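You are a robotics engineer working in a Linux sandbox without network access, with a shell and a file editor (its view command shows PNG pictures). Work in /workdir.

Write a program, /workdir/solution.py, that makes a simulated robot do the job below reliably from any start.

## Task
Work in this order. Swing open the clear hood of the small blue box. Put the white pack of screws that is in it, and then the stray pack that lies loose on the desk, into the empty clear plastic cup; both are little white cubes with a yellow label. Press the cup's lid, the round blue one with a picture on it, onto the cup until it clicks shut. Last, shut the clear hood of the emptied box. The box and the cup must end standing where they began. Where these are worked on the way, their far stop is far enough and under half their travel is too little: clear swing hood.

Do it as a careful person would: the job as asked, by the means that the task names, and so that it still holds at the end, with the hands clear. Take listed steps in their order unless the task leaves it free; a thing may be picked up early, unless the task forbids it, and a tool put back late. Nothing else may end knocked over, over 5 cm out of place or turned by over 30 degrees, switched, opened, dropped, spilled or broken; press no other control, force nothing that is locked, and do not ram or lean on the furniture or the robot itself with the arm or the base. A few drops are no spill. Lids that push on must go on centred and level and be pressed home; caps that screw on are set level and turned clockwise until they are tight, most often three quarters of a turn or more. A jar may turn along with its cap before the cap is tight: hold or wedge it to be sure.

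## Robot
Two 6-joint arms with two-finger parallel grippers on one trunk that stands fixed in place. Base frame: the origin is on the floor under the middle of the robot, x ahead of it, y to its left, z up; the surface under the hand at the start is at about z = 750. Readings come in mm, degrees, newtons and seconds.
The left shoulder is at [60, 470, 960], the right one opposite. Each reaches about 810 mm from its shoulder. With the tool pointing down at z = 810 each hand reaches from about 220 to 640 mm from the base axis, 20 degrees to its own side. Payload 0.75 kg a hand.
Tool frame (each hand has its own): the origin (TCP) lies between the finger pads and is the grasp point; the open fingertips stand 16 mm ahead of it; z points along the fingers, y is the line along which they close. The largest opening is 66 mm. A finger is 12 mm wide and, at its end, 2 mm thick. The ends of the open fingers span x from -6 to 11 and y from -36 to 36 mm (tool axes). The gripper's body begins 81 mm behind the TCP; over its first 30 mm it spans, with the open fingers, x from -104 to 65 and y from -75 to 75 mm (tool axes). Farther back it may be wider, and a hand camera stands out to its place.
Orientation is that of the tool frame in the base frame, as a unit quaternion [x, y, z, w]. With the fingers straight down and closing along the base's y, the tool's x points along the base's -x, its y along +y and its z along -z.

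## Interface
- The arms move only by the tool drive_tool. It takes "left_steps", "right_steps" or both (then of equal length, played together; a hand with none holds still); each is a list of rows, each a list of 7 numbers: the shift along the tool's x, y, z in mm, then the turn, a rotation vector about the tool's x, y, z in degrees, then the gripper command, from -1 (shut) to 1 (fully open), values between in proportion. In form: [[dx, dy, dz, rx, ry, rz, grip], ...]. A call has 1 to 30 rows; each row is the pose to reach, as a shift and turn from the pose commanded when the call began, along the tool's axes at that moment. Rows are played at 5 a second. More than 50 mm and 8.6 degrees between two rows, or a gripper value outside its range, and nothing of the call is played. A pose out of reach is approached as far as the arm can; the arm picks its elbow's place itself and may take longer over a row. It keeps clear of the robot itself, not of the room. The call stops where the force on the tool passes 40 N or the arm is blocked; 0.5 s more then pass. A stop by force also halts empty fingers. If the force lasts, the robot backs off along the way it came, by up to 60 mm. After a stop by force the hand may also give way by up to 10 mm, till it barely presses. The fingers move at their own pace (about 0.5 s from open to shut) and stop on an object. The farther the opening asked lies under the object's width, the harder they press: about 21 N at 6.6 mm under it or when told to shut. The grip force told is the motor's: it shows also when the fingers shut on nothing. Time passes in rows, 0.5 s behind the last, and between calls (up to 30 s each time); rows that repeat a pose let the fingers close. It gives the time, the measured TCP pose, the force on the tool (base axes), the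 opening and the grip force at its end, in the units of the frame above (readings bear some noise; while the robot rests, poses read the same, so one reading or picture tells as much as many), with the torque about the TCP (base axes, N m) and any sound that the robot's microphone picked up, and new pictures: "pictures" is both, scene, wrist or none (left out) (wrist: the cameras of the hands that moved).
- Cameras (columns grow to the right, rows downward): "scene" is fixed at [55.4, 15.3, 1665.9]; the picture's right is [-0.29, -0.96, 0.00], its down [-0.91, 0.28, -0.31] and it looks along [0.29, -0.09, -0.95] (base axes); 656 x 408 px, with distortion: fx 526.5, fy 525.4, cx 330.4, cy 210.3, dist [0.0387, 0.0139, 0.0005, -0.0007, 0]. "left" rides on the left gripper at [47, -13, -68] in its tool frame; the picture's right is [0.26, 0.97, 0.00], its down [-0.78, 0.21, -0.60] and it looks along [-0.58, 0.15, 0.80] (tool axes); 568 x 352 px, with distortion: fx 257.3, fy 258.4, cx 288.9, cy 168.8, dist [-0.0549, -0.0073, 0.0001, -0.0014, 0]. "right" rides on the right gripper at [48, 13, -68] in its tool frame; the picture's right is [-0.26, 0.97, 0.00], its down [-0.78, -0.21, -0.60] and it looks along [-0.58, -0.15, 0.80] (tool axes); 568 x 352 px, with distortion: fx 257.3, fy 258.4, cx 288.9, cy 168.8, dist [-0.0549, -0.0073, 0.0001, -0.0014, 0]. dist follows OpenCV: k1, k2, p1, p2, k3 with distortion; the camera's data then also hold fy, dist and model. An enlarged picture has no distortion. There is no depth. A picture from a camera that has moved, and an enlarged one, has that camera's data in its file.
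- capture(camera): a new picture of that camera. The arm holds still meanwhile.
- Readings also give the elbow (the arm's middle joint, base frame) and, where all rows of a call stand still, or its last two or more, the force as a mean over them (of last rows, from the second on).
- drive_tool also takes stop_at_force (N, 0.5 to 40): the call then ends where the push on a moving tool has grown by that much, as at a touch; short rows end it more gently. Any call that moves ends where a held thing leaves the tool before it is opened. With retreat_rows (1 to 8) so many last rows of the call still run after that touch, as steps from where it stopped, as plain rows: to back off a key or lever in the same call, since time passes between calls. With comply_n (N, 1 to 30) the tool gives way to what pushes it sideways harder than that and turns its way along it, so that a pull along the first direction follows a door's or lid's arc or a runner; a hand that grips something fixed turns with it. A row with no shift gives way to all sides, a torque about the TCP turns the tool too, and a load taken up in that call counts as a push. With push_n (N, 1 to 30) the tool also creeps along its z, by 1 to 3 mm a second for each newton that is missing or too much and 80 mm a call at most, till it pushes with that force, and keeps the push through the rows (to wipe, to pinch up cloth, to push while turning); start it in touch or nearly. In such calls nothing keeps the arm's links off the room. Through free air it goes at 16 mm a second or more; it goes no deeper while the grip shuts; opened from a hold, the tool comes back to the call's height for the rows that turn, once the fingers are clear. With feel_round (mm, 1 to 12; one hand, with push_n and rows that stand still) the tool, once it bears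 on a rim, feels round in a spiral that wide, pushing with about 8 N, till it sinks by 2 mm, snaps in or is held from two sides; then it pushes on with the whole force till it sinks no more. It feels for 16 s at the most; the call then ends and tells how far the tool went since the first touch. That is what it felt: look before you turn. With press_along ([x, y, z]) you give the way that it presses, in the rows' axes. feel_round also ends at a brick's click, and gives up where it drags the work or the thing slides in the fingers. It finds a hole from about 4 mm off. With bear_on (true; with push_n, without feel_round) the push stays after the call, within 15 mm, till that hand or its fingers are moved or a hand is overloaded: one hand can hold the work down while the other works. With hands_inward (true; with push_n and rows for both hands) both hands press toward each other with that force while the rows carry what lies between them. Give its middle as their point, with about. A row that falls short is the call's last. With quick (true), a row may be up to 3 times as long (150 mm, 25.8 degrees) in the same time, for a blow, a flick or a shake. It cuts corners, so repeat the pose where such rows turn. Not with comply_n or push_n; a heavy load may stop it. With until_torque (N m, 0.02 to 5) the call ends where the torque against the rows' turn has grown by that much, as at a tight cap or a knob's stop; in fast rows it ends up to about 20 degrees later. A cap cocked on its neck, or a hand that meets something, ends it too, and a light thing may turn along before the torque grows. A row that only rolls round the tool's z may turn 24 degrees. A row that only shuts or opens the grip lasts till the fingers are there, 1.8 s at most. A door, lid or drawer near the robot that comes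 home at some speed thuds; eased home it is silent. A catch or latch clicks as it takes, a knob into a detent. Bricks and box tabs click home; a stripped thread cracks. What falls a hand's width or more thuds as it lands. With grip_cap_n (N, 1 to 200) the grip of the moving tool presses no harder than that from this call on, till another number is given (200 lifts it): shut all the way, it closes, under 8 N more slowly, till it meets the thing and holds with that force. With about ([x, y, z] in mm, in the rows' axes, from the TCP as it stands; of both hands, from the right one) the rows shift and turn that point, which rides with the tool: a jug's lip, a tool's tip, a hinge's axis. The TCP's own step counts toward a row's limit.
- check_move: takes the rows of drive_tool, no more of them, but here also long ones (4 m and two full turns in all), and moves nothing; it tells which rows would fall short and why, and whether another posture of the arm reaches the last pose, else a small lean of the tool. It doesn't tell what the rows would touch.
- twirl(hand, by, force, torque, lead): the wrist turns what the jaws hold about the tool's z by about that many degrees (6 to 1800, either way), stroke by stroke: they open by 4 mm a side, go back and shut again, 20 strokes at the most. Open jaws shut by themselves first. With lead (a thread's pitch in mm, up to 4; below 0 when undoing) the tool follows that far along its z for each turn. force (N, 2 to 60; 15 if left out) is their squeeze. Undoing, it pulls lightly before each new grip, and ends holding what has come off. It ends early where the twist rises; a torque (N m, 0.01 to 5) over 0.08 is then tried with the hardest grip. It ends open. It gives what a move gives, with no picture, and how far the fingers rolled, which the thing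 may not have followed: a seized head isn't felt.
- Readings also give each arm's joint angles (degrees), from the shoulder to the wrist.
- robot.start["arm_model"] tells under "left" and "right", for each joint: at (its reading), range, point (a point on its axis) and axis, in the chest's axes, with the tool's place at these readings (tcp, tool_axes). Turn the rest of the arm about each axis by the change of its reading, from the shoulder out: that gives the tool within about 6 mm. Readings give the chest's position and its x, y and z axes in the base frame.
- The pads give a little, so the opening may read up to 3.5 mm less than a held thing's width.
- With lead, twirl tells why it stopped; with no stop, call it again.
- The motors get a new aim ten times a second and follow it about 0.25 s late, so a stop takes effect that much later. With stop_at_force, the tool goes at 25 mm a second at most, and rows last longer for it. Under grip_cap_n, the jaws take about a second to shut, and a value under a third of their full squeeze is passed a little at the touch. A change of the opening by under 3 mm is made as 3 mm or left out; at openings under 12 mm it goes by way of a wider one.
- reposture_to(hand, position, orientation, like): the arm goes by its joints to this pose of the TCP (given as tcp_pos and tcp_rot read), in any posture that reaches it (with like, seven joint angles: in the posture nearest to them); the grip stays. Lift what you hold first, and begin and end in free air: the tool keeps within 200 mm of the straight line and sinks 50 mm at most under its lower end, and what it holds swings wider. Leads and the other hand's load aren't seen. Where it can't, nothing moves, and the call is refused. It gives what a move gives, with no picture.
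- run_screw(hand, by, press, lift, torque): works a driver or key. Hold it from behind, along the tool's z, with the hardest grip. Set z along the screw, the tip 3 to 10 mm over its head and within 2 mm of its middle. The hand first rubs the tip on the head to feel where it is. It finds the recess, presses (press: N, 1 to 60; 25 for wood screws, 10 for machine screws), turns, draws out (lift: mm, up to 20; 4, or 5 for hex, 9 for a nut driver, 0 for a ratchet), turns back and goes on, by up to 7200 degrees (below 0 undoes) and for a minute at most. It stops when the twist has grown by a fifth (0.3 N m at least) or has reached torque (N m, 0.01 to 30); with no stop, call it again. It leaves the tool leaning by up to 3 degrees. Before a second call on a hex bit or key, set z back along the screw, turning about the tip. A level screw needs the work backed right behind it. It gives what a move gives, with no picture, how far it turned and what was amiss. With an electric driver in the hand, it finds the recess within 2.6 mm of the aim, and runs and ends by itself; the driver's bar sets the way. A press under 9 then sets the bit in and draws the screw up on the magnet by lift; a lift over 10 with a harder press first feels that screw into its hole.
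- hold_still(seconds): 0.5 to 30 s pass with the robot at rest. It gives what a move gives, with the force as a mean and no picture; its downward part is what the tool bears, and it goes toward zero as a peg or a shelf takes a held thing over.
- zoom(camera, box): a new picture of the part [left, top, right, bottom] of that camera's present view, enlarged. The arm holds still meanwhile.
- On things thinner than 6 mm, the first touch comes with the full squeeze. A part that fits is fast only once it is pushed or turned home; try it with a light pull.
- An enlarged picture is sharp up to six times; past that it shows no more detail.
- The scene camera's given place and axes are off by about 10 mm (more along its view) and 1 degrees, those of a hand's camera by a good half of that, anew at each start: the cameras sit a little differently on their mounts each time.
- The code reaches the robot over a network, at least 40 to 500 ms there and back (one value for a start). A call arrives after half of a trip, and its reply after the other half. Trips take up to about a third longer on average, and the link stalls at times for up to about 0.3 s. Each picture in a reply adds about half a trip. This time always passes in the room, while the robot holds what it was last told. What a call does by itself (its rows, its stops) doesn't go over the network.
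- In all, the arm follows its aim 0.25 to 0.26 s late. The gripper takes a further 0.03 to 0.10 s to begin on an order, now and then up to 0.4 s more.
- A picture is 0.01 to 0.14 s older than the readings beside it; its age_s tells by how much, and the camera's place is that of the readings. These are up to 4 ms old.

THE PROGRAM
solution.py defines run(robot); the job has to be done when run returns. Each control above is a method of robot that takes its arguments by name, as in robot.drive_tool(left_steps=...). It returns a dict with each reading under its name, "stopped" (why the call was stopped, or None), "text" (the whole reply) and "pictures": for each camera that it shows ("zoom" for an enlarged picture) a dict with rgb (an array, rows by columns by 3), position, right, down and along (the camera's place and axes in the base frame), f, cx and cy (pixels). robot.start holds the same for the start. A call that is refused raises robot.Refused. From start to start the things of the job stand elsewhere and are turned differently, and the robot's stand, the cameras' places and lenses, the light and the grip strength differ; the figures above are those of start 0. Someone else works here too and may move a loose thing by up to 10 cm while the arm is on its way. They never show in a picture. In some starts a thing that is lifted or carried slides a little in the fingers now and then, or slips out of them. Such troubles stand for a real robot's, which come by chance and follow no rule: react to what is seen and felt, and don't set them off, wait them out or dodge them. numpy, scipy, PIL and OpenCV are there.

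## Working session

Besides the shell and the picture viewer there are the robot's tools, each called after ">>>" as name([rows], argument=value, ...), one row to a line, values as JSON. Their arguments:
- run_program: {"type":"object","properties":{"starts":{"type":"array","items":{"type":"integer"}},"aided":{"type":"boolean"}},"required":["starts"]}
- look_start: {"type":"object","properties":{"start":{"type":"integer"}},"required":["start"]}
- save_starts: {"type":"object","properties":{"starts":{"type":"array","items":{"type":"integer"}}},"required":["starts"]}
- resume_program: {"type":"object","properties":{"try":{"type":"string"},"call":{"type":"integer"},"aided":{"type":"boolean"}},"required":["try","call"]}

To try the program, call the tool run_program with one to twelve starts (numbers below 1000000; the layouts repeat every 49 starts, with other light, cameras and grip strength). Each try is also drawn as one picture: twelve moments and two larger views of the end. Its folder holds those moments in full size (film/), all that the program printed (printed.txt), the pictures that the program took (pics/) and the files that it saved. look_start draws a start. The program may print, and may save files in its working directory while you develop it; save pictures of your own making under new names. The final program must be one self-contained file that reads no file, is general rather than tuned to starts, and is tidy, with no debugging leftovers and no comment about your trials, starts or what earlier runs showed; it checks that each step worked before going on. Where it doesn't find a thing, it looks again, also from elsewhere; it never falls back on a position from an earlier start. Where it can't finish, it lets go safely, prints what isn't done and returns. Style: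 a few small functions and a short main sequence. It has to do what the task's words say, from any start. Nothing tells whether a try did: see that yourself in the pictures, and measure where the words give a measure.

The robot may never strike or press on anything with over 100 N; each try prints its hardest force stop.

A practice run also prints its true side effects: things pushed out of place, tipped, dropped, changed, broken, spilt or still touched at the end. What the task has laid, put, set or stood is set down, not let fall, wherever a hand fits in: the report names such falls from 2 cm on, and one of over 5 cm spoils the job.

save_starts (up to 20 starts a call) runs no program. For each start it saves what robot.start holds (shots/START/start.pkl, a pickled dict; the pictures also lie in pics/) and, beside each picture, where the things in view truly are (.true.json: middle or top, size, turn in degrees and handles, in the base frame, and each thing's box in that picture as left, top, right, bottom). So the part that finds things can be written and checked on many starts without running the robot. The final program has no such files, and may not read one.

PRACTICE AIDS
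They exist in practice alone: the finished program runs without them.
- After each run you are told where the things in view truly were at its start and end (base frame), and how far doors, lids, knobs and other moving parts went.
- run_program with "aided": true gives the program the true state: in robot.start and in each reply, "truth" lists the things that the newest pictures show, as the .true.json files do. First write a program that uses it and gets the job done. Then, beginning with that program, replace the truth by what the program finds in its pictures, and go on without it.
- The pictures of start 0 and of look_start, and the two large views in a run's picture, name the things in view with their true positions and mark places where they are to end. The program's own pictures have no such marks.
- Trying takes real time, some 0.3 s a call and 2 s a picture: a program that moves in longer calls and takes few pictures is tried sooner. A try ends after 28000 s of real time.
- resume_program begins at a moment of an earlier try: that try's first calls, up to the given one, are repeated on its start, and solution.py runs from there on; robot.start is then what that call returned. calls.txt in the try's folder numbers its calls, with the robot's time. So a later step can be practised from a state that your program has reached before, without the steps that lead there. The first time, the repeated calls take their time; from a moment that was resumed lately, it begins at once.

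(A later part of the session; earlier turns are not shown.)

>>> run_program(starts=[0,3,7,13,21,24,30,37], aided=true)

```text
start 0: the program ran to its end; ended at 53 s after 35 calls; force stops 0; side effects: none; picture: runs/011_start0/film.png
truly, at the start (base frame, mm): clear swing hood middle [418.0, 75.0, 803.0], turned to -0.0 degrees (shut 0.0, open 72.0); sealed pack of screws middle [417.0, 75.0, 765.0], turned -90.0 degrees; clear water cup middle [337.0, 113.0, 795.0], turned -92.0 degrees; sealed pack of screws middle [289.0, -217.0, 761.0], turned -124.0 degrees; blue bottle cap middle [488.0, 279.0, 1061.0], turned -50.0 degrees; large water bottle middle [488.0, 279.0, 907.0], turned -50.0 degrees; blue cup lid middle [380.0, -250.0, 863.0], turned -90.0 degrees; white talc bottle middle [380.0, -250.0, 803.0], turned -90.0 degrees; blue swing-hood box middle [429.0, 75.0, 772.0], turned -90.0 degrees; loudspeaker module middle [484.0, -168.0, 755.0], turned -87.0 degrees; white phone battery middle [533.0, -146.0, 755.0], turned -87.0 degrees; red precision screwdriver middle [559.0, -46.0, 754.0], turned -131.0 degrees; opened grey phone middle [547.0, -145.0, 753.0], turned -87.0 degrees; steel wristwatch middle [682.0, 62.0, 899.0], turned -62.0 degrees; used tissue wad middle [546.0, -201.0, 753.0]; black main board middle [596.0, -142.0, 755.0], turned -87.0 degrees
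truly, at the end (base frame, mm): clear swing hood middle [418.0, 75.0, 803.0], turned to -0.0 degrees (shut 0.0, open 72.0); sealed pack of screws middle [417.0, 75.0, 765.0], turned -90.0 degrees; clear water cup middle [337.0, 113.0, 795.0], turned -92.0 degrees; sealed pack of screws middle [289.0, -217.0, 761.0], turned -124.0 degrees; blue cup lid middle [380.0, -250.0, 863.0], turned -90.0 degrees; white talc bottle middle [380.0, -250.0, 803.0], turned -90.0 degrees; blue bottle cap middle [488.0, 279.0, 1061.0], turned -50.0 degrees; large water bottle middle [488.0, 279.0, 907.0], turned -50.0 degrees; loudspeaker module middle [484.0, -168.0, 755.0], turned -87.0 degrees; used tissue wad middle [546.0, -201.0, 753.0]; white phone battery middle [533.0, -146.0, 755.0], turned -87.0 degrees; short side strap middle [472.0, -459.0, 757.0]; opened grey phone middle [547.0, -145.0, 753.0], turned -87.0 degrees; green main board middle [566.0, -300.0, 755.0], turned 112.0 degrees; warmer switch middle [437.0, 714.0, 783.0], slid to -0.0 (shut 0.0, open 16.0); black head mount plate middle [474.0, -495.0, 758.0], turned -86.0 degrees
truly, parts that move: clear swing hood turns from 0 (shut) to 72 (open) degrees: -0 at the start, -0 to -0 on the way, -0 at the end; warmer switch slides from 0 (shut) to 16 (open) mm: -0 at the start, -0 to -0 on the way, -0 at the end; watch bracelet end turns from 0 (shut) to 100 (open) degrees: -0 at the start, -0 to -0 on the way, -0 at the end

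start 3: the program ran to its end; ended at 12 s after 5 calls; force stops 0; side effects: none; picture: runs/011_start3/film.png
truly, at the start (base frame, mm): clear swing hood middle [568.0, 175.0, 803.0], turned to -0.0 degrees (shut 0.0, open 72.0); sealed pack of screws middle [567.0, 175.0, 765.0], turned -90.0 degrees; clear water cup middle [306.0, 51.0, 795.0], turned -2.0 degrees; sealed pack of screws middle [405.0, -132.0, 761.0], turned 112.0 degrees; blue cup lid middle [530.0, -150.0, 863.0], turned -90.0 degrees; white talc bottle middle [530.0, -150.0, 803.0], turned -90.0 degrees; blue bottle cap middle [638.0, 379.0, 1061.0], turned -50.0 degrees; large water bottle middle [638.0, 379.0, 907.0], turned -50.0 degrees; blue swing-hood box middle [579.0, 175.0, 772.0], turned -90.0 degrees; loudspeaker module middle [634.0, -68.0, 755.0], turned -87.0 degrees; white phone battery middle [683.0, -46.0, 755.0], turned -87.0 degrees; used tissue wad middle [696.0, -101.0, 753.0]; opened grey phone middle [697.0, -45.0, 753.0], turned -87.0 degrees
truly, at the end (base frame, mm): clear swing hood middle [568.0, 175.0, 803.0], turned to -0.0 degrees (shut 0.0, open 72.0); sealed pack of screws middle [567.0, 175.0, 765.0], turned -90.0 degrees; clear water cup middle [306.0, 51.0, 795.0], turned -2.0 degrees; sealed pack of screws middle [405.0, -132.0, 761.0], turned 112.0 degrees; blue bottle cap middle [638.0, 379.0, 1061.0], turned -50.0 degrees; large water bottle middle [638.0, 379.0, 907.0], turned -50.0 degrees
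truly, parts that move: clear swing hood turns from 0 (shut) to 72 (open) degrees: -0 at the start, -0 to -0 on the way, -0 at the end
Traceback (most recent call last):
  File "solution.py", line 237, in run
    _run(_Proxy(robot))
    ~~~~^^^^^^^^^^^^^^^
  File "solution.py", line 189, in run
    P=vec(*tru(r,'clear swing hood')[0]['pivot']); C=vec(*tru(r,'clear water cup')[0]['centre']); D=vec(*tru(r,'blue cup lid')[0]['centre'])
                                                                                                         ~~~~~~~~~~~~~~~~~~~~~^^^
IndexError: list index out of range

start 7: the program ran to its end; ended at 60 s after 35 calls; force stops 0; side effects: none; picture: runs/011_start7/film.png
truly, at the start (base frame, mm): clear swing hood middle [468.0, 25.0, 803.0], turned to -0.0 degrees (shut 0.0, open 72.0); sealed pack of screws middle [467.0, 25.0, 765.0], turned -90.0 degrees; clear water cup middle [379.0, -175.0, 795.0], turned 100.0 degrees; sealed pack of screws middle [304.0, -185.0, 761.0], turned 147.0 degrees; blue cup lid middle [430.0, -300.0, 863.0], turned -90.0 degrees; white talc bottle middle [430.0, -300.0, 803.0], turned -90.0 degrees; blue bottle cap middle [538.0, 229.0, 1061.0], turned -50.0 degrees; large water bottle middle [538.0, 229.0, 907.0], turned -50.0 degrees; loudspeaker module middle [534.0, -218.0, 755.0], turned -87.0 degrees; blue swing-hood box middle [479.0, 25.0, 772.0], turned -90.0 degrees; short side strap middle [522.0, -509.0, 757.0]; used tissue wad middle [596.0, -251.0, 753.0]; green main board middle [616.0, -350.0, 755.0], turned 112.0 degrees; white phone battery middle [583.0, -196.0, 755.0], turned -87.0 degrees; black head mount plate middle [524.0, -544.0, 758.0], turned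 -86.0 degrees; opened grey phone middle [597.0, -195.0, 753.0], turned -87.0 degrees
truly, at the end (base frame, mm): clear swing hood middle [468.0, 25.0, 803.0], turned to -0.0 degrees (shut 0.0, open 72.0); sealed pack of screws middle [467.0, 25.0, 765.0], turned -90.0 degrees; clear water cup middle [379.0, -175.0, 795.0], turned 100.0 degrees; sealed pack of screws middle [304.0, -185.0, 761.0], turned 147.0 degrees; blue cup lid middle [430.0, -300.0, 863.0], turned -90.0 degrees; white talc bottle middle [430.0, -300.0, 803.0], turned -90.0 degrees; blue bottle cap middle [538.0, 229.0, 1061.0], turned -50.0 degrees; loudspeaker module middle [534.0, -218.0, 755.0], turned -87.0 degrees; large water bottle middle [538.0, 229.0, 907.0], turned -50.0 degrees; white phone battery middle [583.0, -196.0, 755.0], turned -87.0 degrees; blue swing-hood box middle [479.0, 25.0, 772.0], turned -90.0 degrees; used tissue wad middle [596.0, -251.0, 753.0]; opened grey phone middle [597.0, -195.0, 753.0], turned -87.0 degrees; red precision screwdriver middle [609.0, -96.0, 754.0], turned -131.0 degrees; green main board middle [616.0, -350.0, 755.0], turned 112.0 degrees; short side strap middle [522.0, -509.0, 757.0]
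truly, parts that move: clear swing hood turns from 0 (shut) to 72 (open) degrees: -0 at the start, -0 to -0 on the way, -0 at the end; watch bracelet end turns from 0 (shut) to 100 (open) degrees: -0 at the start, -0 to -0 on the way, -0 at the end

start 13: the program ran to its end; ended at 75 s after 35 calls; force stops 0; side effects: none; picture: runs/011_start13/film.png
truly, at the start (base frame, mm): clear swing hood middle [518.0, 75.0, 803.0], turned to -0.0 degrees (shut 0.0, open 72.0); sealed pack of screws middle [517.0, 75.0, 765.0], turned -90.0 degrees; clear water cup middle [424.0, -112.0, 795.0], turned 102.0 degrees; sealed pack of screws middle [320.0, -227.0, 761.0], turned -13.0 degrees; blue cup lid middle [480.0, -250.0, 863.0], turned -90.0 degrees; white talc bottle middle [480.0, -250.0, 803.0], turned -90.0 degrees; blue bottle cap middle [588.0, 279.0, 1061.0], turned -50.0 degrees; blue swing-hood box middle [529.0, 75.0, 772.0], turned -90.0 degrees; large water bottle middle [588.0, 279.0, 907.0], turned -50.0 degrees; loudspeaker module middle [584.0, -168.0, 755.0], turned -87.0 degrees
truly, at the end (base frame, mm): clear swing hood middle [518.0, 75.0, 803.0], turned to -0.0 degrees (shut 0.0, open 72.0); sealed pack of screws middle [517.0, 75.0, 765.0], turned -90.0 degrees; clear water cup middle [361.0, -65.0, 795.0], turned 100.0 degrees; sealed pack of screws middle [320.0, -227.0, 761.0], turned -13.0 degrees; blue cup lid middle [480.0, -250.0, 863.0], turned -90.0 degrees; white talc bottle middle [480.0, -250.0, 803.0], turned -90.0 degrees; blue bottle cap middle [588.0, 279.0, 1061.0], turned -50.0 degrees; large water bottle middle [588.0, 279.0, 907.0], turned -50.0 degrees; loudspeaker module middle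 [584.0, -168.0, 755.0], turned -87.0 degrees; short side strap middle [572.0, -459.0, 757.0]; used tissue wad middle [646.0, -201.0, 753.0]; white phone battery middle [633.0, -146.0, 755.0], turned -87.0 degrees; black head mount plate middle [574.0, -495.0, 758.0], turned -86.0 degrees; opened grey phone middle [647.0, -145.0, 753.0], turned -87.0 degrees; green main board middle [666.0, -300.0, 755.0], turned 112.0 degrees; warmer switch middle [537.0, 714.0, 783.0], slid to -0.0 (shut 0.0, open 16.0)
truly, parts that move: clear swing hood turns from 0 (shut) to 72 (open) degrees: -0 at the start, -0 to -0 on the way, -0 at the end; warmer switch slides from 0 (shut) to 16 (open) mm: -0 at the start, -0 to -0 on the way, -0 at the end; watch bracelet end turns from 0 (shut) to 100 (open) degrees: -0 at the start, -0 to -0 on the way, -0 at the end

start 21: the program ran to its end; ended at 60 s after 35 calls; force stops 0; side effects: none; picture: runs/011_start21/film.png
truly, at the start (base frame, mm): clear swing hood middle [518.0, 25.0, 803.0], turned to -0.0 degrees (shut 0.0, open 72.0); sealed pack of screws middle [517.0, 25.0, 765.0], turned -90.0 degrees; clear water cup middle [494.0, -132.0, 795.0], turned 92.0 degrees; sealed pack of screws middle [373.0, -368.0, 761.0], turned 169.0 degrees; blue cup lid middle [480.0, -300.0, 863.0], turned -90.0 degrees; white talc bottle middle [480.0, -300.0, 803.0], turned -90.0 degrees; large water bottle middle [588.0, 229.0, 907.0], turned -50.0 degrees; blue swing-hood box middle [529.0, 25.0, 772.0], turned -90.0 degrees; loudspeaker module middle [584.0, -218.0, 755.0], turned -87.0 degrees; short side strap middle [572.0, -509.0, 757.0]; used tissue wad middle [646.0, -251.0, 753.0]; white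 phone battery middle [633.0, -196.0, 755.0], turned -87.0 degrees; green main board middle [666.0, -350.0, 755.0], turned 112.0 degrees; black head mount plate middle [574.0, -544.0, 758.0], turned -86.0 degrees; opened grey phone middle [647.0, -195.0, 753.0], turned -87.0 degrees; red precision screwdriver middle [659.0, -96.0, 754.0], turned -131.0 degrees
truly, at the end (base frame, mm): clear swing hood middle [518.0, 25.0, 803.0], turned to -0.0 degrees (shut 0.0, open 72.0); sealed pack of screws middle [517.0, 25.0, 765.0], turned -90.0 degrees; clear water cup middle [494.0, -132.0, 795.0], turned 92.0 degrees; sealed pack of screws middle [373.0, -368.0, 761.0], turned 169.0 degrees; blue cup lid middle [480.0, -300.0, 863.0], turned -90.0 degrees; white talc bottle middle [480.0, -300.0, 803.0], turned -90.0 degrees; short side strap middle [572.0, -509.0, 757.0]; black head mount plate middle [574.0, -544.0, 758.0], turned -86.0 degrees; loudspeaker module middle [584.0, -218.0, 755.0], turned -87.0 degrees; large water bottle middle [588.0, 229.0, 907.0], turned -50.0 degrees; black head strap middle [618.0, -546.0, 759.0]; green main board middle [666.0, -350.0, 755.0], turned 112.0 degrees; used tissue wad middle [646.0, -251.0, 753.0]; white phone battery middle [633.0, -196.0, 755.0], turned -87.0 degrees; opened grey phone middle [647.0, -195.0, 753.0], turned -87.0 degrees; blue film strip middle [709.0, -388.0, 750.0], turned -90.0 degrees
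truly, parts that move: clear swing hood turns from 0 (shut) to 72 (open) degrees: -0 at the start, -0 to -0 on the way, -0 at the end; watch bracelet end turns from 0 (shut) to 100 (open) degrees: -0 at the start, -0 to -0 on the way, -0 at the end

start 24: the program ran to its end; ended at 45 s after 23 calls; force stops 1, the hardest at 40 N; side effects: none; picture: runs/011_start24/film.png
truly, at the start (base frame, mm): clear swing hood middle [518.0, 75.0, 803.0], turned to -0.0 degrees (shut 0.0, open 72.0); sealed pack of screws middle [517.0, 75.0, 765.0], turned -90.0 degrees; clear water cup middle [566.0, -44.0, 795.0], turned -1.0 degrees; sealed pack of screws middle [282.0, -263.0, 761.0], turned -31.0 degrees; blue cup lid middle [480.0, -250.0, 863.0], turned -90.0 degrees; blue bottle cap middle [588.0, 279.0, 1061.0], turned -50.0 degrees; white talc bottle middle [480.0, -250.0, 803.0], turned -90.0 degrees; large water bottle middle [588.0, 279.0, 907.0], turned -50.0 degrees; blue swing-hood box middle [529.0, 75.0, 772.0], turned -90.0 degrees
truly, at the end (base frame, mm): clear swing hood middle [518.0, 75.0, 803.0], turned to -0.0 degrees (shut 0.0, open 72.0); sealed pack of screws middle [517.0, 75.0, 765.0], turned -90.0 degrees; clear water cup middle [566.0, -44.0, 795.0], turned -1.0 degrees; sealed pack of screws middle [282.0, -263.0, 761.0], turned -31.0 degrees; red precision screwdriver middle [659.0, -46.0, 754.0], turned -131.0 degrees; loudspeaker module middle [584.0, -168.0, 755.0], turned -87.0 degrees; white phone battery middle [633.0, -146.0, 755.0], turned -87.0 degrees; opened grey phone middle [647.0, -145.0, 753.0], turned -87.0 degrees; blue swing-hood box middle [529.0, 75.0, 772.0], turned -90.0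 degrees; black main board middle [696.0, -142.0, 755.0], turned -87.0 degrees; blue cup lid middle [480.0, -250.0, 863.0], turned -90.0 degrees; used tissue wad middle [646.0, -201.0, 753.0]; blue pry stick middle [723.0, 15.0, 753.0], turned -120.0 degrees; clear tool bag middle [725.0, 19.0, 755.0]; small black screwdriver middle [704.0, 43.0, 753.0], turned 58.0 degrees; white talc bottle middle [480.0, -250.0, 803.0], turned -90.0 degrees
truly, parts that move: clear swing hood turns from 0 (shut) to 72 (open) degrees: -0 at the start, -0 to -0 on the way, -0 at the end; warmer switch slides from 0 (shut) to 16 (open) mm: -0 at the start, -0 to -0 on the way, -0 at the end; watch bracelet end turns from 0 (shut) to 100 (open) degrees: -0 at the start, -0 to -0 on the way, -0 at the end
ast):
  File "solution.py", line 237, in run
    _run(_Proxy(robot))
    ~~~~^^^^^^^^^^^^^^^
  File "solution.py", line 205, in run
    if C[1]<=-40: hover(R,C,(150,90),65)
                  ~~~~~^^^^^^^^^^^^^^^^^
  File "solution.py", line 201, in hover
    A.move(at_height(A.pos-unit(A.pos-A.shoulder)*50,980))
    ~~~~~~^^^^^^^^^^^^^^^^^^^^^^^^^^^^^^^^^^^^^^^^^^^^^^^^
  File "solution.py", line 156, in move
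    raise Trouble(f"the {self.side} arm was stopped: {self.reply['stopped']}")
<run_path>.Trouble: the right arm was stopped: stopped in row 3 (right hand): the force on the tool passed its limit at 40 N (the readings are from after the stop); the commanded pose is now the measured one

start 30: the program ran to its end; ended at 56 s after 35 calls; force stops 0; side effects: none; picture: runs/011_start30/film.png
truly, at the start (base frame, mm): clear swing hood middle [518.0, 25.0, 803.0], turned to -0.0 degrees (shut 0.0, open 72.0); sealed pack of screws middle [517.0, 25.0, 765.0], turned -90.0 degrees; clear water cup middle [457.0, -217.0, 795.0], turned -51.0 degrees; sealed pack of screws middle [355.0, -293.0, 761.0], turned 66.0 degrees; warmer switch middle [537.0, 664.0, 783.0], slid to -0.0 (shut 0.0, open 16.0); blue cup lid middle [480.0, -300.0, 863.0], turned -90.0 degrees; screen warmer middle [620.0, 730.0, 785.0], turned -90.0 degrees; white talc bottle middle [480.0, -300.0, 803.0], turned -90.0 degrees
truly, at the end (base frame, mm): clear swing hood middle [518.0, 25.0, 803.0], turned to -0.0 degrees (shut 0.0, open 72.0); sealed pack of screws middle [517.0, 25.0, 765.0], turned -90.0 degrees; clear water cup middle [457.0, -217.0, 795.0], turned -51.0 degrees; sealed pack of screws middle [355.0, -293.0, 761.0], turned 66.0 degrees; blue cup lid middle [480.0, -300.0, 863.0], turned -90.0 degrees; white talc bottle middle [480.0, -300.0, 803.0], turned -90.0 degrees; blue bottle cap middle [588.0, 229.0, 1061.0], turned -50.0 degrees; loudspeaker module middle [584.0, -218.0, 755.0], turned -87.0 degrees; short side strap middle [572.0, -509.0, 757.0]; large water bottle middle [588.0, 229.0, 907.0], turned -50.0 degrees; used tissue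 wad middle [646.0, -251.0, 753.0]; black head mount plate middle [574.0, -545.0, 758.0], turned -86.0 degrees; white phone battery middle [633.0, -196.0, 755.0], turned -87.0 degrees; green main board middle [666.0, -350.0, 755.0], turned 112.0 degrees; opened grey phone middle [647.0, -195.0, 753.0], turned -87.0 degrees; warmer switch middle [537.0, 664.0, 783.0], slid to -0.0 (shut 0.0, open 16.0)
truly, parts that move: clear swing hood turns from 0 (shut) to 72 (open) degrees: -0 at the start, -0 to -0 on the way, -0 at the end; warmer switch slides from 0 (shut) to 16 (open) mm: -0 at the start, -0 to -0 on the way, -0 at the end; watch bracelet end turns from 0 (shut) to 100 (open) degrees: -0 at the start, -0 to -0 on the way, -0 at the end

start 37: the program ran to its end; ended at 59 s after 35 calls; force stops 0; side effects: none; picture: runs/011_start37/film.png
truly, at the start (base frame, mm): clear swing hood middle [518.0, 75.0, 803.0], turned to -0.0 degrees (shut 0.0, open 72.0); sealed pack of screws middle [517.0, 75.0, 765.0], turned -90.0 degrees; clear water cup middle [551.0, -303.0, 795.0], turned -74.0 degrees; sealed pack of screws middle [423.0, -248.0, 761.0], turned 44.0 degrees; blue bottle cap middle [588.0, 279.0, 1061.0], turned -50.0 degrees; blue swing-hood box middle [529.0, 75.0, 772.0], turned -90.0 degrees; blue cup lid middle [480.0, -250.0, 863.0], turned -90.0 degrees; large water bottle middle [588.0, 279.0, 907.0], turned -50.0 degrees; white talc bottle middle [480.0, -250.0, 803.0], turned -90.0 degrees; red precision screwdriver middle [659.0, -46.0, 754.0], turned -131.0 degrees; loudspeaker module middle [584.0, -168.0, 755.0], turned -87.0 degrees
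truly, at the end (base frame, mm): clear swing hood middle [518.0, 75.0, 803.0], turned to -0.0 degrees (shut 0.0, open 72.0); sealed pack of screws middle [517.0, 75.0, 765.0], turned -90.0 degrees; clear water cup middle [551.0, -303.0, 795.0], turned -74.0 degrees; sealed pack of screws middle [423.0, -248.0, 761.0], turned 44.0 degrees; blue cup lid middle [480.0, -250.0, 863.0], turned -90.0 degrees; white talc bottle middle [480.0, -250.0, 803.0], turned -90.0 degrees; loudspeaker module middle [584.0, -168.0, 755.0], turned -87.0 degrees; blue bottle cap middle [588.0, 279.0, 1061.0], turned -50.0 degrees; short side strap middle [572.0, -459.0, 757.0]; used tissue wad middle [646.0, -201.0, 753.0]; white phone battery middle [633.0, -146.0, 755.0], turned -87.0 degrees; green main board middle [666.0, -300.0, 755.0], turned 112.0 degrees; black head mount plate middle [574.0, -495.0, 758.0], turned -86.0 degrees; large water bottle middle [588.0, 279.0, 907.0], turned -50.0 degrees; opened grey phone middle [647.0, -145.0, 753.0], turned -87.0 degrees; black head strap middle [618.0, -497.0, 759.0]
truly, parts that move: clear swing hood turns from 0 (shut) to 72 (open) degrees: -0 at the start, -0 to -0 on the way, -0 at the end; watch bracelet end turns from 0 (shut) to 100 (open) degrees: -0 at the start, -0 to -0 on the way, -0 at the end
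```

```bash
cd /workdir; ls; ls runs; wc -l src/*
```

```text
ff.py
ff2.py
fm.npy
kin.py
lib0.py
mont.py
pics
runs
shots
solution.py
src
start0
tab.py
util.py
v
x1.py
x2.py
x3.py
004_start23
005_start16
005_start23
006_start2
007_start2
008_start23
008_start32
009_start23
009_start32
010_start34
010_start40
011_start0
011_start13
011_start21
011_start24
011_start3
011_start30
011_start37
011_start7
  164 src/a_arm.py
  106 src/b_see.py
   35 src/dev.py
   15 src/x_util.py
  320 total
```

```bash
cd /workdir; cat src/a_arm.py; cat src/b_see.py; cat src/x_util.py src/dev.py; cat util.py
```

```text
import cv2
import numpy as np
from scipy.ndimage import map_coordinates
from scipy.optimize import least_squares
from scipy.spatial.transform import Rotation

DESK = 750.0
UP = np.array([0.0, 0.0, 1.0])
TIP = 16.0                  # fingertips ahead of the TCP
OPEN = 66.0
JOINTS = [0, 1, 3, 4, 5, 6]
# Degrees by which each joint trails its command, going up and going down.
FRICTION = {1: np.array([.12, .6, .45, .15, .15, .15]), -1: -np.array([.12, 1.35, .45, .15, .25, .15])}


class Trouble(Exception):
    """A step could not be done."""


def vec(*values):
    return np.array(values, float)


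def unit(v):
    return v / np.linalg.norm(v, axis=-1, keepdims=True)


def apart(a, b):
    """Distance seen from above."""
    return np.linalg.norm(np.asarray(a)[..., :2] - np.asarray(b)[..., :2], axis=-1)


def at_height(point, z):
    return vec(point[0], point[1], z)


def turn(rotvec):
    return Rotation.from_rotvec(rotvec, degrees=True).as_matrix()


def turn_of(matrix):
    return Rotation.from_matrix(matrix).as_rotvec(degrees=True)


def attitude(yaw=0.0, pitch=0.0, roll=0.0):
    """Tool axes with the fingers down, then leant forward by pitch and left by roll."""
    return turn([0, 0, yaw]) @ turn([0, -pitch, 0]) @ turn([roll, 0, 0]) @ np.diag([-1.0, 1, -1])


# ---------------------------------------------------------------- arms

class Arm:
    """Moves one soft arm to poses as its motors read them, leading each joint by its friction."""

    def __init__(self, robot, side):
        self.robot, self.side = robot, side
        self.model = robot.start["arm_model"][side]
        self.chest = vec(*robot.start["chest position"])
        self.shoulder = self.chest + self.model["point"][1]
        self.lead = dict(FRICTION)
        self.read(robot.start)
        self.aim = (self.pos, self.rot)
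        self.opening = OPEN

    def read(self, reply):
        self.reply = reply
        self.pos = vec(*reply[self.side + "_tcp_pos"])
        self.rot = Rotation.from_quat(reply[self.side + "_tcp_rot"]).as_matrix()
        self.joints = vec(*reply[self.side + "_joint angles"])[JOINTS]
        self.width = reply[self.side + "_width"]
        self.force = vec(*reply[self.side + "_contact_force"])

    def forward(self, joints):
        """Tool pose and Jacobian (mm and degrees per degree) at these joint angles."""
        rot, shift, axes, points = np.eye(3), self.chest, [], []
        for j, angle in zip(JOINTS, joints):
            axis, point = unit(vec(*self.model["axis"][j])), vec(*self.model["point"][j])
            axes.append(rot @ axis)
            points.append(rot @ point + shift)
            step = cv2.Rodrigues(axis * np.radians(angle - self.model["at"][j]))[0]
            shift, rot = shift + rot @ (point - step @ point), rot @ step
        pos = rot @ self.model["tcp"] + shift
        jacobian = np.c_[np.radians(np.cross(axes, pos - points)), axes].T
        return pos, rot @ np.transpose(self.model["tool_axes"]), jacobian

    def inverse(self, pos, rot, joints):
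        """Joint angles for a pose, the Jacobian there, and by how much they miss it."""
        for _ in range(40):
            now, axes, jacobian = self.forward(joints)
            miss = np.r_[pos - now, turn_of(rot @ axes.T)]
            if np.linalg.norm(miss) < 0.02:
                break
            step = np.linalg.solve(jacobian.T @ jacobian + 1e-3 * np.eye(6), jacobian.T @ miss)
            joints = np.clip(joints + step / max(1, np.abs(step).max() / 15),
                             *np.array(self.model["range"])[JOINTS].T)
        return joints, jacobian, np.linalg.norm(miss)

    def reaches(self, pos, rot, elbow=22):
        joints, _, miss = self.inverse(pos, rot, vec(*self.model["at"])[JOINTS])
        return miss < 0.5 and joints[2] > elbow

    def bearing(self, point):
        """Yaw at which the tool faces a point from the shoulder."""
        return np.degrees(np.arctan2(*(point - self.shoulder)[1::-1]))

    def send(self, poses, **options):
        """Command these poses as they are; False if the robot stopped on the way."""
        for first in range(0, len(poses), 30):
            part, (pos, rot) = poses[first:first + 30], self.aim
            rows = [[*(rot.T @ (p - pos)), *turn_of(rot.T @ r), self.opening / 33 - 1] for p, r in part]
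            self.read(self.robot.drive_tool(**{self.side + "_steps": np.array(rows).tolist()}, **options))
            self.aim = part[-1]
            if self.reply["stopped"] or "out of reach" in self.reply["text"]:
                self.aim = (self.pos, self.rot)
                return False
        return True

    def lag(self):
        """How far each joint trails its command."""
        miss = np.r_[self.aim[0] - self.pos, turn_of(self.aim[1] @ self.rot.T)]
        return np.linalg.lstsq(self.forward(self.joints)[2], miss, rcond=1e-3)[0]

    def follow(self, poses, free=True, **options):
        """Pass through the poses; in free air, learn the joints' friction from how they end."""
        mark = self.inverse(self.pos, self.rot, self.joints)[0]
        lead, run, commands = np.clip(self.lag(), -2.5, 2.5), np.zeros(6), []
        joints = mark
        for pos, rot in poses:
            joints, jacobian, _ = self.inverse(pos, rot, joints)
            change = np.where(np.abs(joints - mark) > 0.06, joints - mark, 0)
            for way in (1, -1):
                lead = np.where(change * way > 0, self.lead[way], lead)
            run, mark = np.where(run * change < 0, change, run + change), mark + change
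            extra = jacobian @ lead
            commands.append((pos + extra[:3], turn(extra[3:]) @ rot))
        if not self.send(commands + commands[-1:], **options):
            return False
        if free:
            for way in (1, -1):
                lag = np.clip(self.lag(), FRICTION[way] - 0.6, FRICTION[way] + 0.6)
                self.lead[way] = np.where(run * way > 0, 0.4 * self.lead[way] + 0.6 * lag, self.lead[way])
        return True

    def line(self, pos, rot, step):
        """Poses from here to there, slowing toward the end."""
        shift, twist = pos - self.pos, turn_of(rot @ self.rot.T)
        count = int(1.3 * max(np.linalg.norm(shift) / step, np.linalg.norm(twist) / 5)) + 1
        parts = 1 - np.linspace(1, 0, count + 1)[1:] ** 1.3
        return [(self.pos + shift * s, turn(twist * s) @ self.rot) for s in parts]

    def move(self, pos, rot=None, step=25, within=None, **options):
        """Go straight to a pose, and correct till the reading is within so many mm of it."""
        rot = self.rot if rot is None else rot
        for k in range(5):
            if not self.follow(self.line(pos, rot, step), **options):
                raise Trouble(f"the {self.side} arm was stopped: {self.reply['stopped']}")
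            log(self.side, 'move', k, pos, 'err', self.pos - pos, turn_of(self.rot @ rot.T), 'F', self.force) #DBG
            if within is None or np.linalg.norm(self.pos - pos) < within:
                break

    def grip(self, opening, force=200):
        self.opening = opening
        self.send([self.aim] * (3 if force == 200 else 7), grip_cap_n=force)
        return self.width


# ---------------------------------------------------------------- pictures

class View:
    """A picture without distortion, in log brightness, with its camera's place and axes."""

    def __init__(self, picture):
        self.place = vec(*picture["position"])
        self.axes = np.array([picture[name] for name in ("right", "down", "along")], float)
        self.focal = vec(picture["f"], picture.get("fy", picture["f"]))
        self.centre = vec(picture["cx"], picture["cy"])
        rgb = np.ascontiguousarray(picture["rgb"])
        if picture.get("dist") is not None:
            lens = np.r_[np.c_[np.diag(self.focal), self.centre], [[0, 0, 1]]]
            rgb = cv2.undistort(rgb, lens, vec(*picture["dist"]))
        self.size = vec(*rgb.shape[1::-1])
        self.light = np.log(cv2.GaussianBlur(rgb.astype(np.float32), (0, 0), 0.7) + 12)
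        self.grey = self.light.mean(2)
        self.blue = self.light[..., 2] - self.light[..., :2].mean(2)

    def pixel(self, points):
        local = (points - self.place) @ self.axes.T
        return local[..., :2] / np.maximum(local[..., 2:], 1) * self.focal + self.centre

    def point(self, pixel, z):
        """Where a pixel's ray meets the height z."""
        ray = np.r_[(pixel - self.centre) / self.focal, 1] @ self.axes
        return self.place + ray * (z - self.place[2]) / ray[2]

    def scale(self, point):
        """Pixels per mm at a point."""
        return self.focal[0] / max((point - self.place) @ self.axes[2], 1)

    def window(self, point, radius):
        """The part of the picture around a point, for zoom; None if the point is out of view."""
        middle, half = self.pixel(point), radius * self.scale(point)
        if (middle < 0).any() or (middle > self.size).any():
            return None
        return [int(v) for v in np.r_[np.maximum(middle - half, 0), np.minimum(middle + half, self.size)]]


def sample(image, pixels):
    flat = pixels.reshape(-1, pixels.shape[-2], 2).astype(np.float32)
    values = cv2.remap(image, flat, None, cv2.INTER_LINEAR, borderValue=np.nan)
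    return values.reshape(pixels.shape[:-1])


def outline(corners, step=3.0):
    """A line through the corners as short pieces: an array (pieces, 2, 3)."""
    corners = np.array(corners, float)
    run = np.r_[0, np.cumsum(np.linalg.norm(np.diff(corners, axis=0), axis=1))]
    marks = np.linspace(0, run[-1], max(int(run[-1] / step), 1) + 1)
    points = np.stack([np.interp(marks, run, c) for c in corners.T], -1)
    return np.stack([points[:-1], points[1:]], 1)


def circle(radius, z, pieces=48):
    angles = np.linspace(0, 2 * np.pi, pieces + 1)
    points = np.c_[radius * np.cos(angles), radius * np.sin(angles), z + 0 * angles]
    return np.stack([points[:-1], points[1:]], 1)


def placed(shape, poses):
    """The shape at each pose (x, y, z and a rotation vector in degrees)."""
    shape = np.broadcast_to(shape, (len(poses), *shape.shape[-3:]))
    flat = shape.reshape(len(poses), -1, 3) @ turn(poses[:, 3:6]).transpose(0, 2, 1)
    return (flat + poses[:, None, :3]).reshape(shape.shape)


def evidence(view, image, pieces, kind, width, faint):
    """From -1 to 1 for each piece: does the image show a "step" up to its left, a "line" or "any" edge?"""
    ends = view.pixel(pieces)
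    middle, along = ends.mean(-2), ends[..., 1, :] - ends[..., 0, :]
    across = along[..., ::-1] * [width, -width] / (np.linalg.norm(along, axis=-1, keepdims=True) + 1e-6)
    left, right = sample(image, middle + across), sample(image, middle - across)
    strength = left - right
    if kind != "step":
        ridge = 2 * sample(image, middle) - left - right
        strength = ridge - 0.5 * np.abs(strength) if kind == "line" else np.hypot(strength, ridge)
    return np.nan_to_num(strength / (np.abs(strength) + faint))


def fit(view, features, guess, spread, grain, tries=3000):
    """The parameters near the guess whose features match the view best, and that match.

    features(parameters) lists (image, pieces, kind, faint, weight) for many parameter rows at once.
    grain is the widest and the finest edge width looked at, in pixels.
    """
    random, blurred = np.random.default_rng(0), {}
    guess, spread = vec(*guess), vec(*spread)
    best = random.normal(size=(tries, len(guess)))
    for level, width in enumerate(np.geomspace(*grain, 5).repeat(3)):
        if level:
            mean, scatter = best.mean(0), np.cov(best.T).reshape(len(guess), -1)
            fresh = random.multivariate_normal(0 * mean, scatter + 1e-9 * np.eye(len(guess)), 360)
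            best = np.r_[best, best[np.arange(360) % len(best)] + fresh * random.uniform(0.1, 1.1, (360, 1))]
        match = 0
        for image, pieces, kind, faint, weight in features(guess + best * spread):
            key = id(image), width
            if key not in blurred:
                blurred[key] = cv2.GaussianBlur(image, (0, 0), 0.55 * width)
            match = match + weight * evidence(view, blurred[key], pieces, kind, width, faint).mean(-1)
        order = np.argsort(0.002 * (best ** 2).sum(1) - match)[:30]
        best = best[order]
    return guess + best[:10].mean(0) * spread, match[order[0]]

def tru(r,name):
    return [t for t in r['truth'] if t['name']==name]
def _proj(pic,P):
    d=np.asarray(P,float)-pic['position']
    z=d@pic['along']; x=d@pic['right']/z; y=d@pic['down']/z
    return np.stack([pic['cx']+pic['f']*x,pic['cy']+pic.get('fy',pic['f'])*y],-1)
def zoom_at(robot,cam,pic,P,half):
    c=_proj(pic,P); h=half*pic['f']/((np.array(P)-pic['position'])@pic['along'])
    H,W=pic['rgb'].shape[:2]
    b=[max(0,c[0]-h),max(0,c[1]-h),min(W,c[0]+h),min(H,c[1]+h)]
    return robot.zoom(camera=cam,box=[int(round(v)) for v in b])
def state(robot):
    r=robot.capture(camera='scene')
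    return [(t['name'].split()[-1],t.get('now') if 'now' in t else (t['centre'],t['yaw'],t['tilt'])) for t in r['truth'] if any(w in t['name'] for w in ('hood','pack','cup'))]


# ---- practice wrapper
import pickle as _pickle, io as _io, traceback as _tb, builtins as _bi
_run = run
_REC = []
_LOG = _io.StringIO()
def log(*a):
    with np.printoptions(precision=1, suppress=True, linewidth=200):
        _bi.print('[%d]' % (len(_REC) - 1), *[round(float(x), 2) if isinstance(x, (float, np.floating)) else x for x in a], file=_LOG)
def _pack(r):
    r = dict(r)
    r['pictures'] = {c: {**p, 'rgb': cv2.imencode('.png', np.ascontiguousarray(p['rgb']), [cv2.IMWRITE_PNG_COMPRESSION, 1])[1]} for c, p in (r.get('pictures') or {}).items()}
    return r
class _Proxy:
    def __init__(s, robot):
        s._r = robot; s.start = robot.start; s.Refused = robot.Refused
        _REC.append(('start', {}, robot.start))
    def __getattr__(s, n):
        f = getattr(s._r, n)
        def g(**kw):
            r = f(**kw); _REC.append((n, kw, {**r, 'pictures': {c: dict(p) for c, p in (r.get('pictures') or {}).items()}}))
            if r.get('stopped'): log('STOPPED', r['stopped'])
            for l in r['text'].split('\n'):
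                if 'sound' in l or 'heard' in l: log('SOUND', l)
            return r
        return g
def run(robot):
    try:
        _run(_Proxy(robot))
    except Exception:
        print(_tb.format_exc()[-700:])
    finally:
        _pickle.dump([(n, k, _pack(r)) for n, k, r in _REC], open('rec.pkl', 'wb'))
        open('log.txt', 'w').write(_LOG.getvalue())
import json,cv2,numpy as np
from scipy.spatial.transform import Rotation as Rot
def load(f):
    f=f.replace('.png','')
    p=json.load(open(f+'.json'))
    for k in ('position','right','down','along','dist'):
        if k in p: p[k]=np.array(p[k],float)
    p['rgb']=cv2.imread(f+'.png')[:,:,::-1].copy()
    return p
def moved(p,x):
    q=dict(p); R=Rot.from_rotvec(x[3:6],degrees=True).as_matrix()
    q['position']=p['position']+x[:3]
    for k in ('right','down','along'): q[k]=R@p[k]
    return q
import pickle,glob
def rec(run):
    d=glob.glob(f'/workdir/runs/{run}*')[0]
    R=pickle.load(open(d+'/rec.pkl','rb'))
    for n,k,r in R:
        for p in r['pictures'].values(): p['rgb']=cv2.imdecode(p['rgb'],1)
    return R
def pose(r,s):
    return np.array(r[s+'_tcp_pos']),Rot.from_quat(r[s+'_tcp_rot']).as_matrix()
np.set_printoptions(precision=2,suppress=True,linewidth=200)
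```

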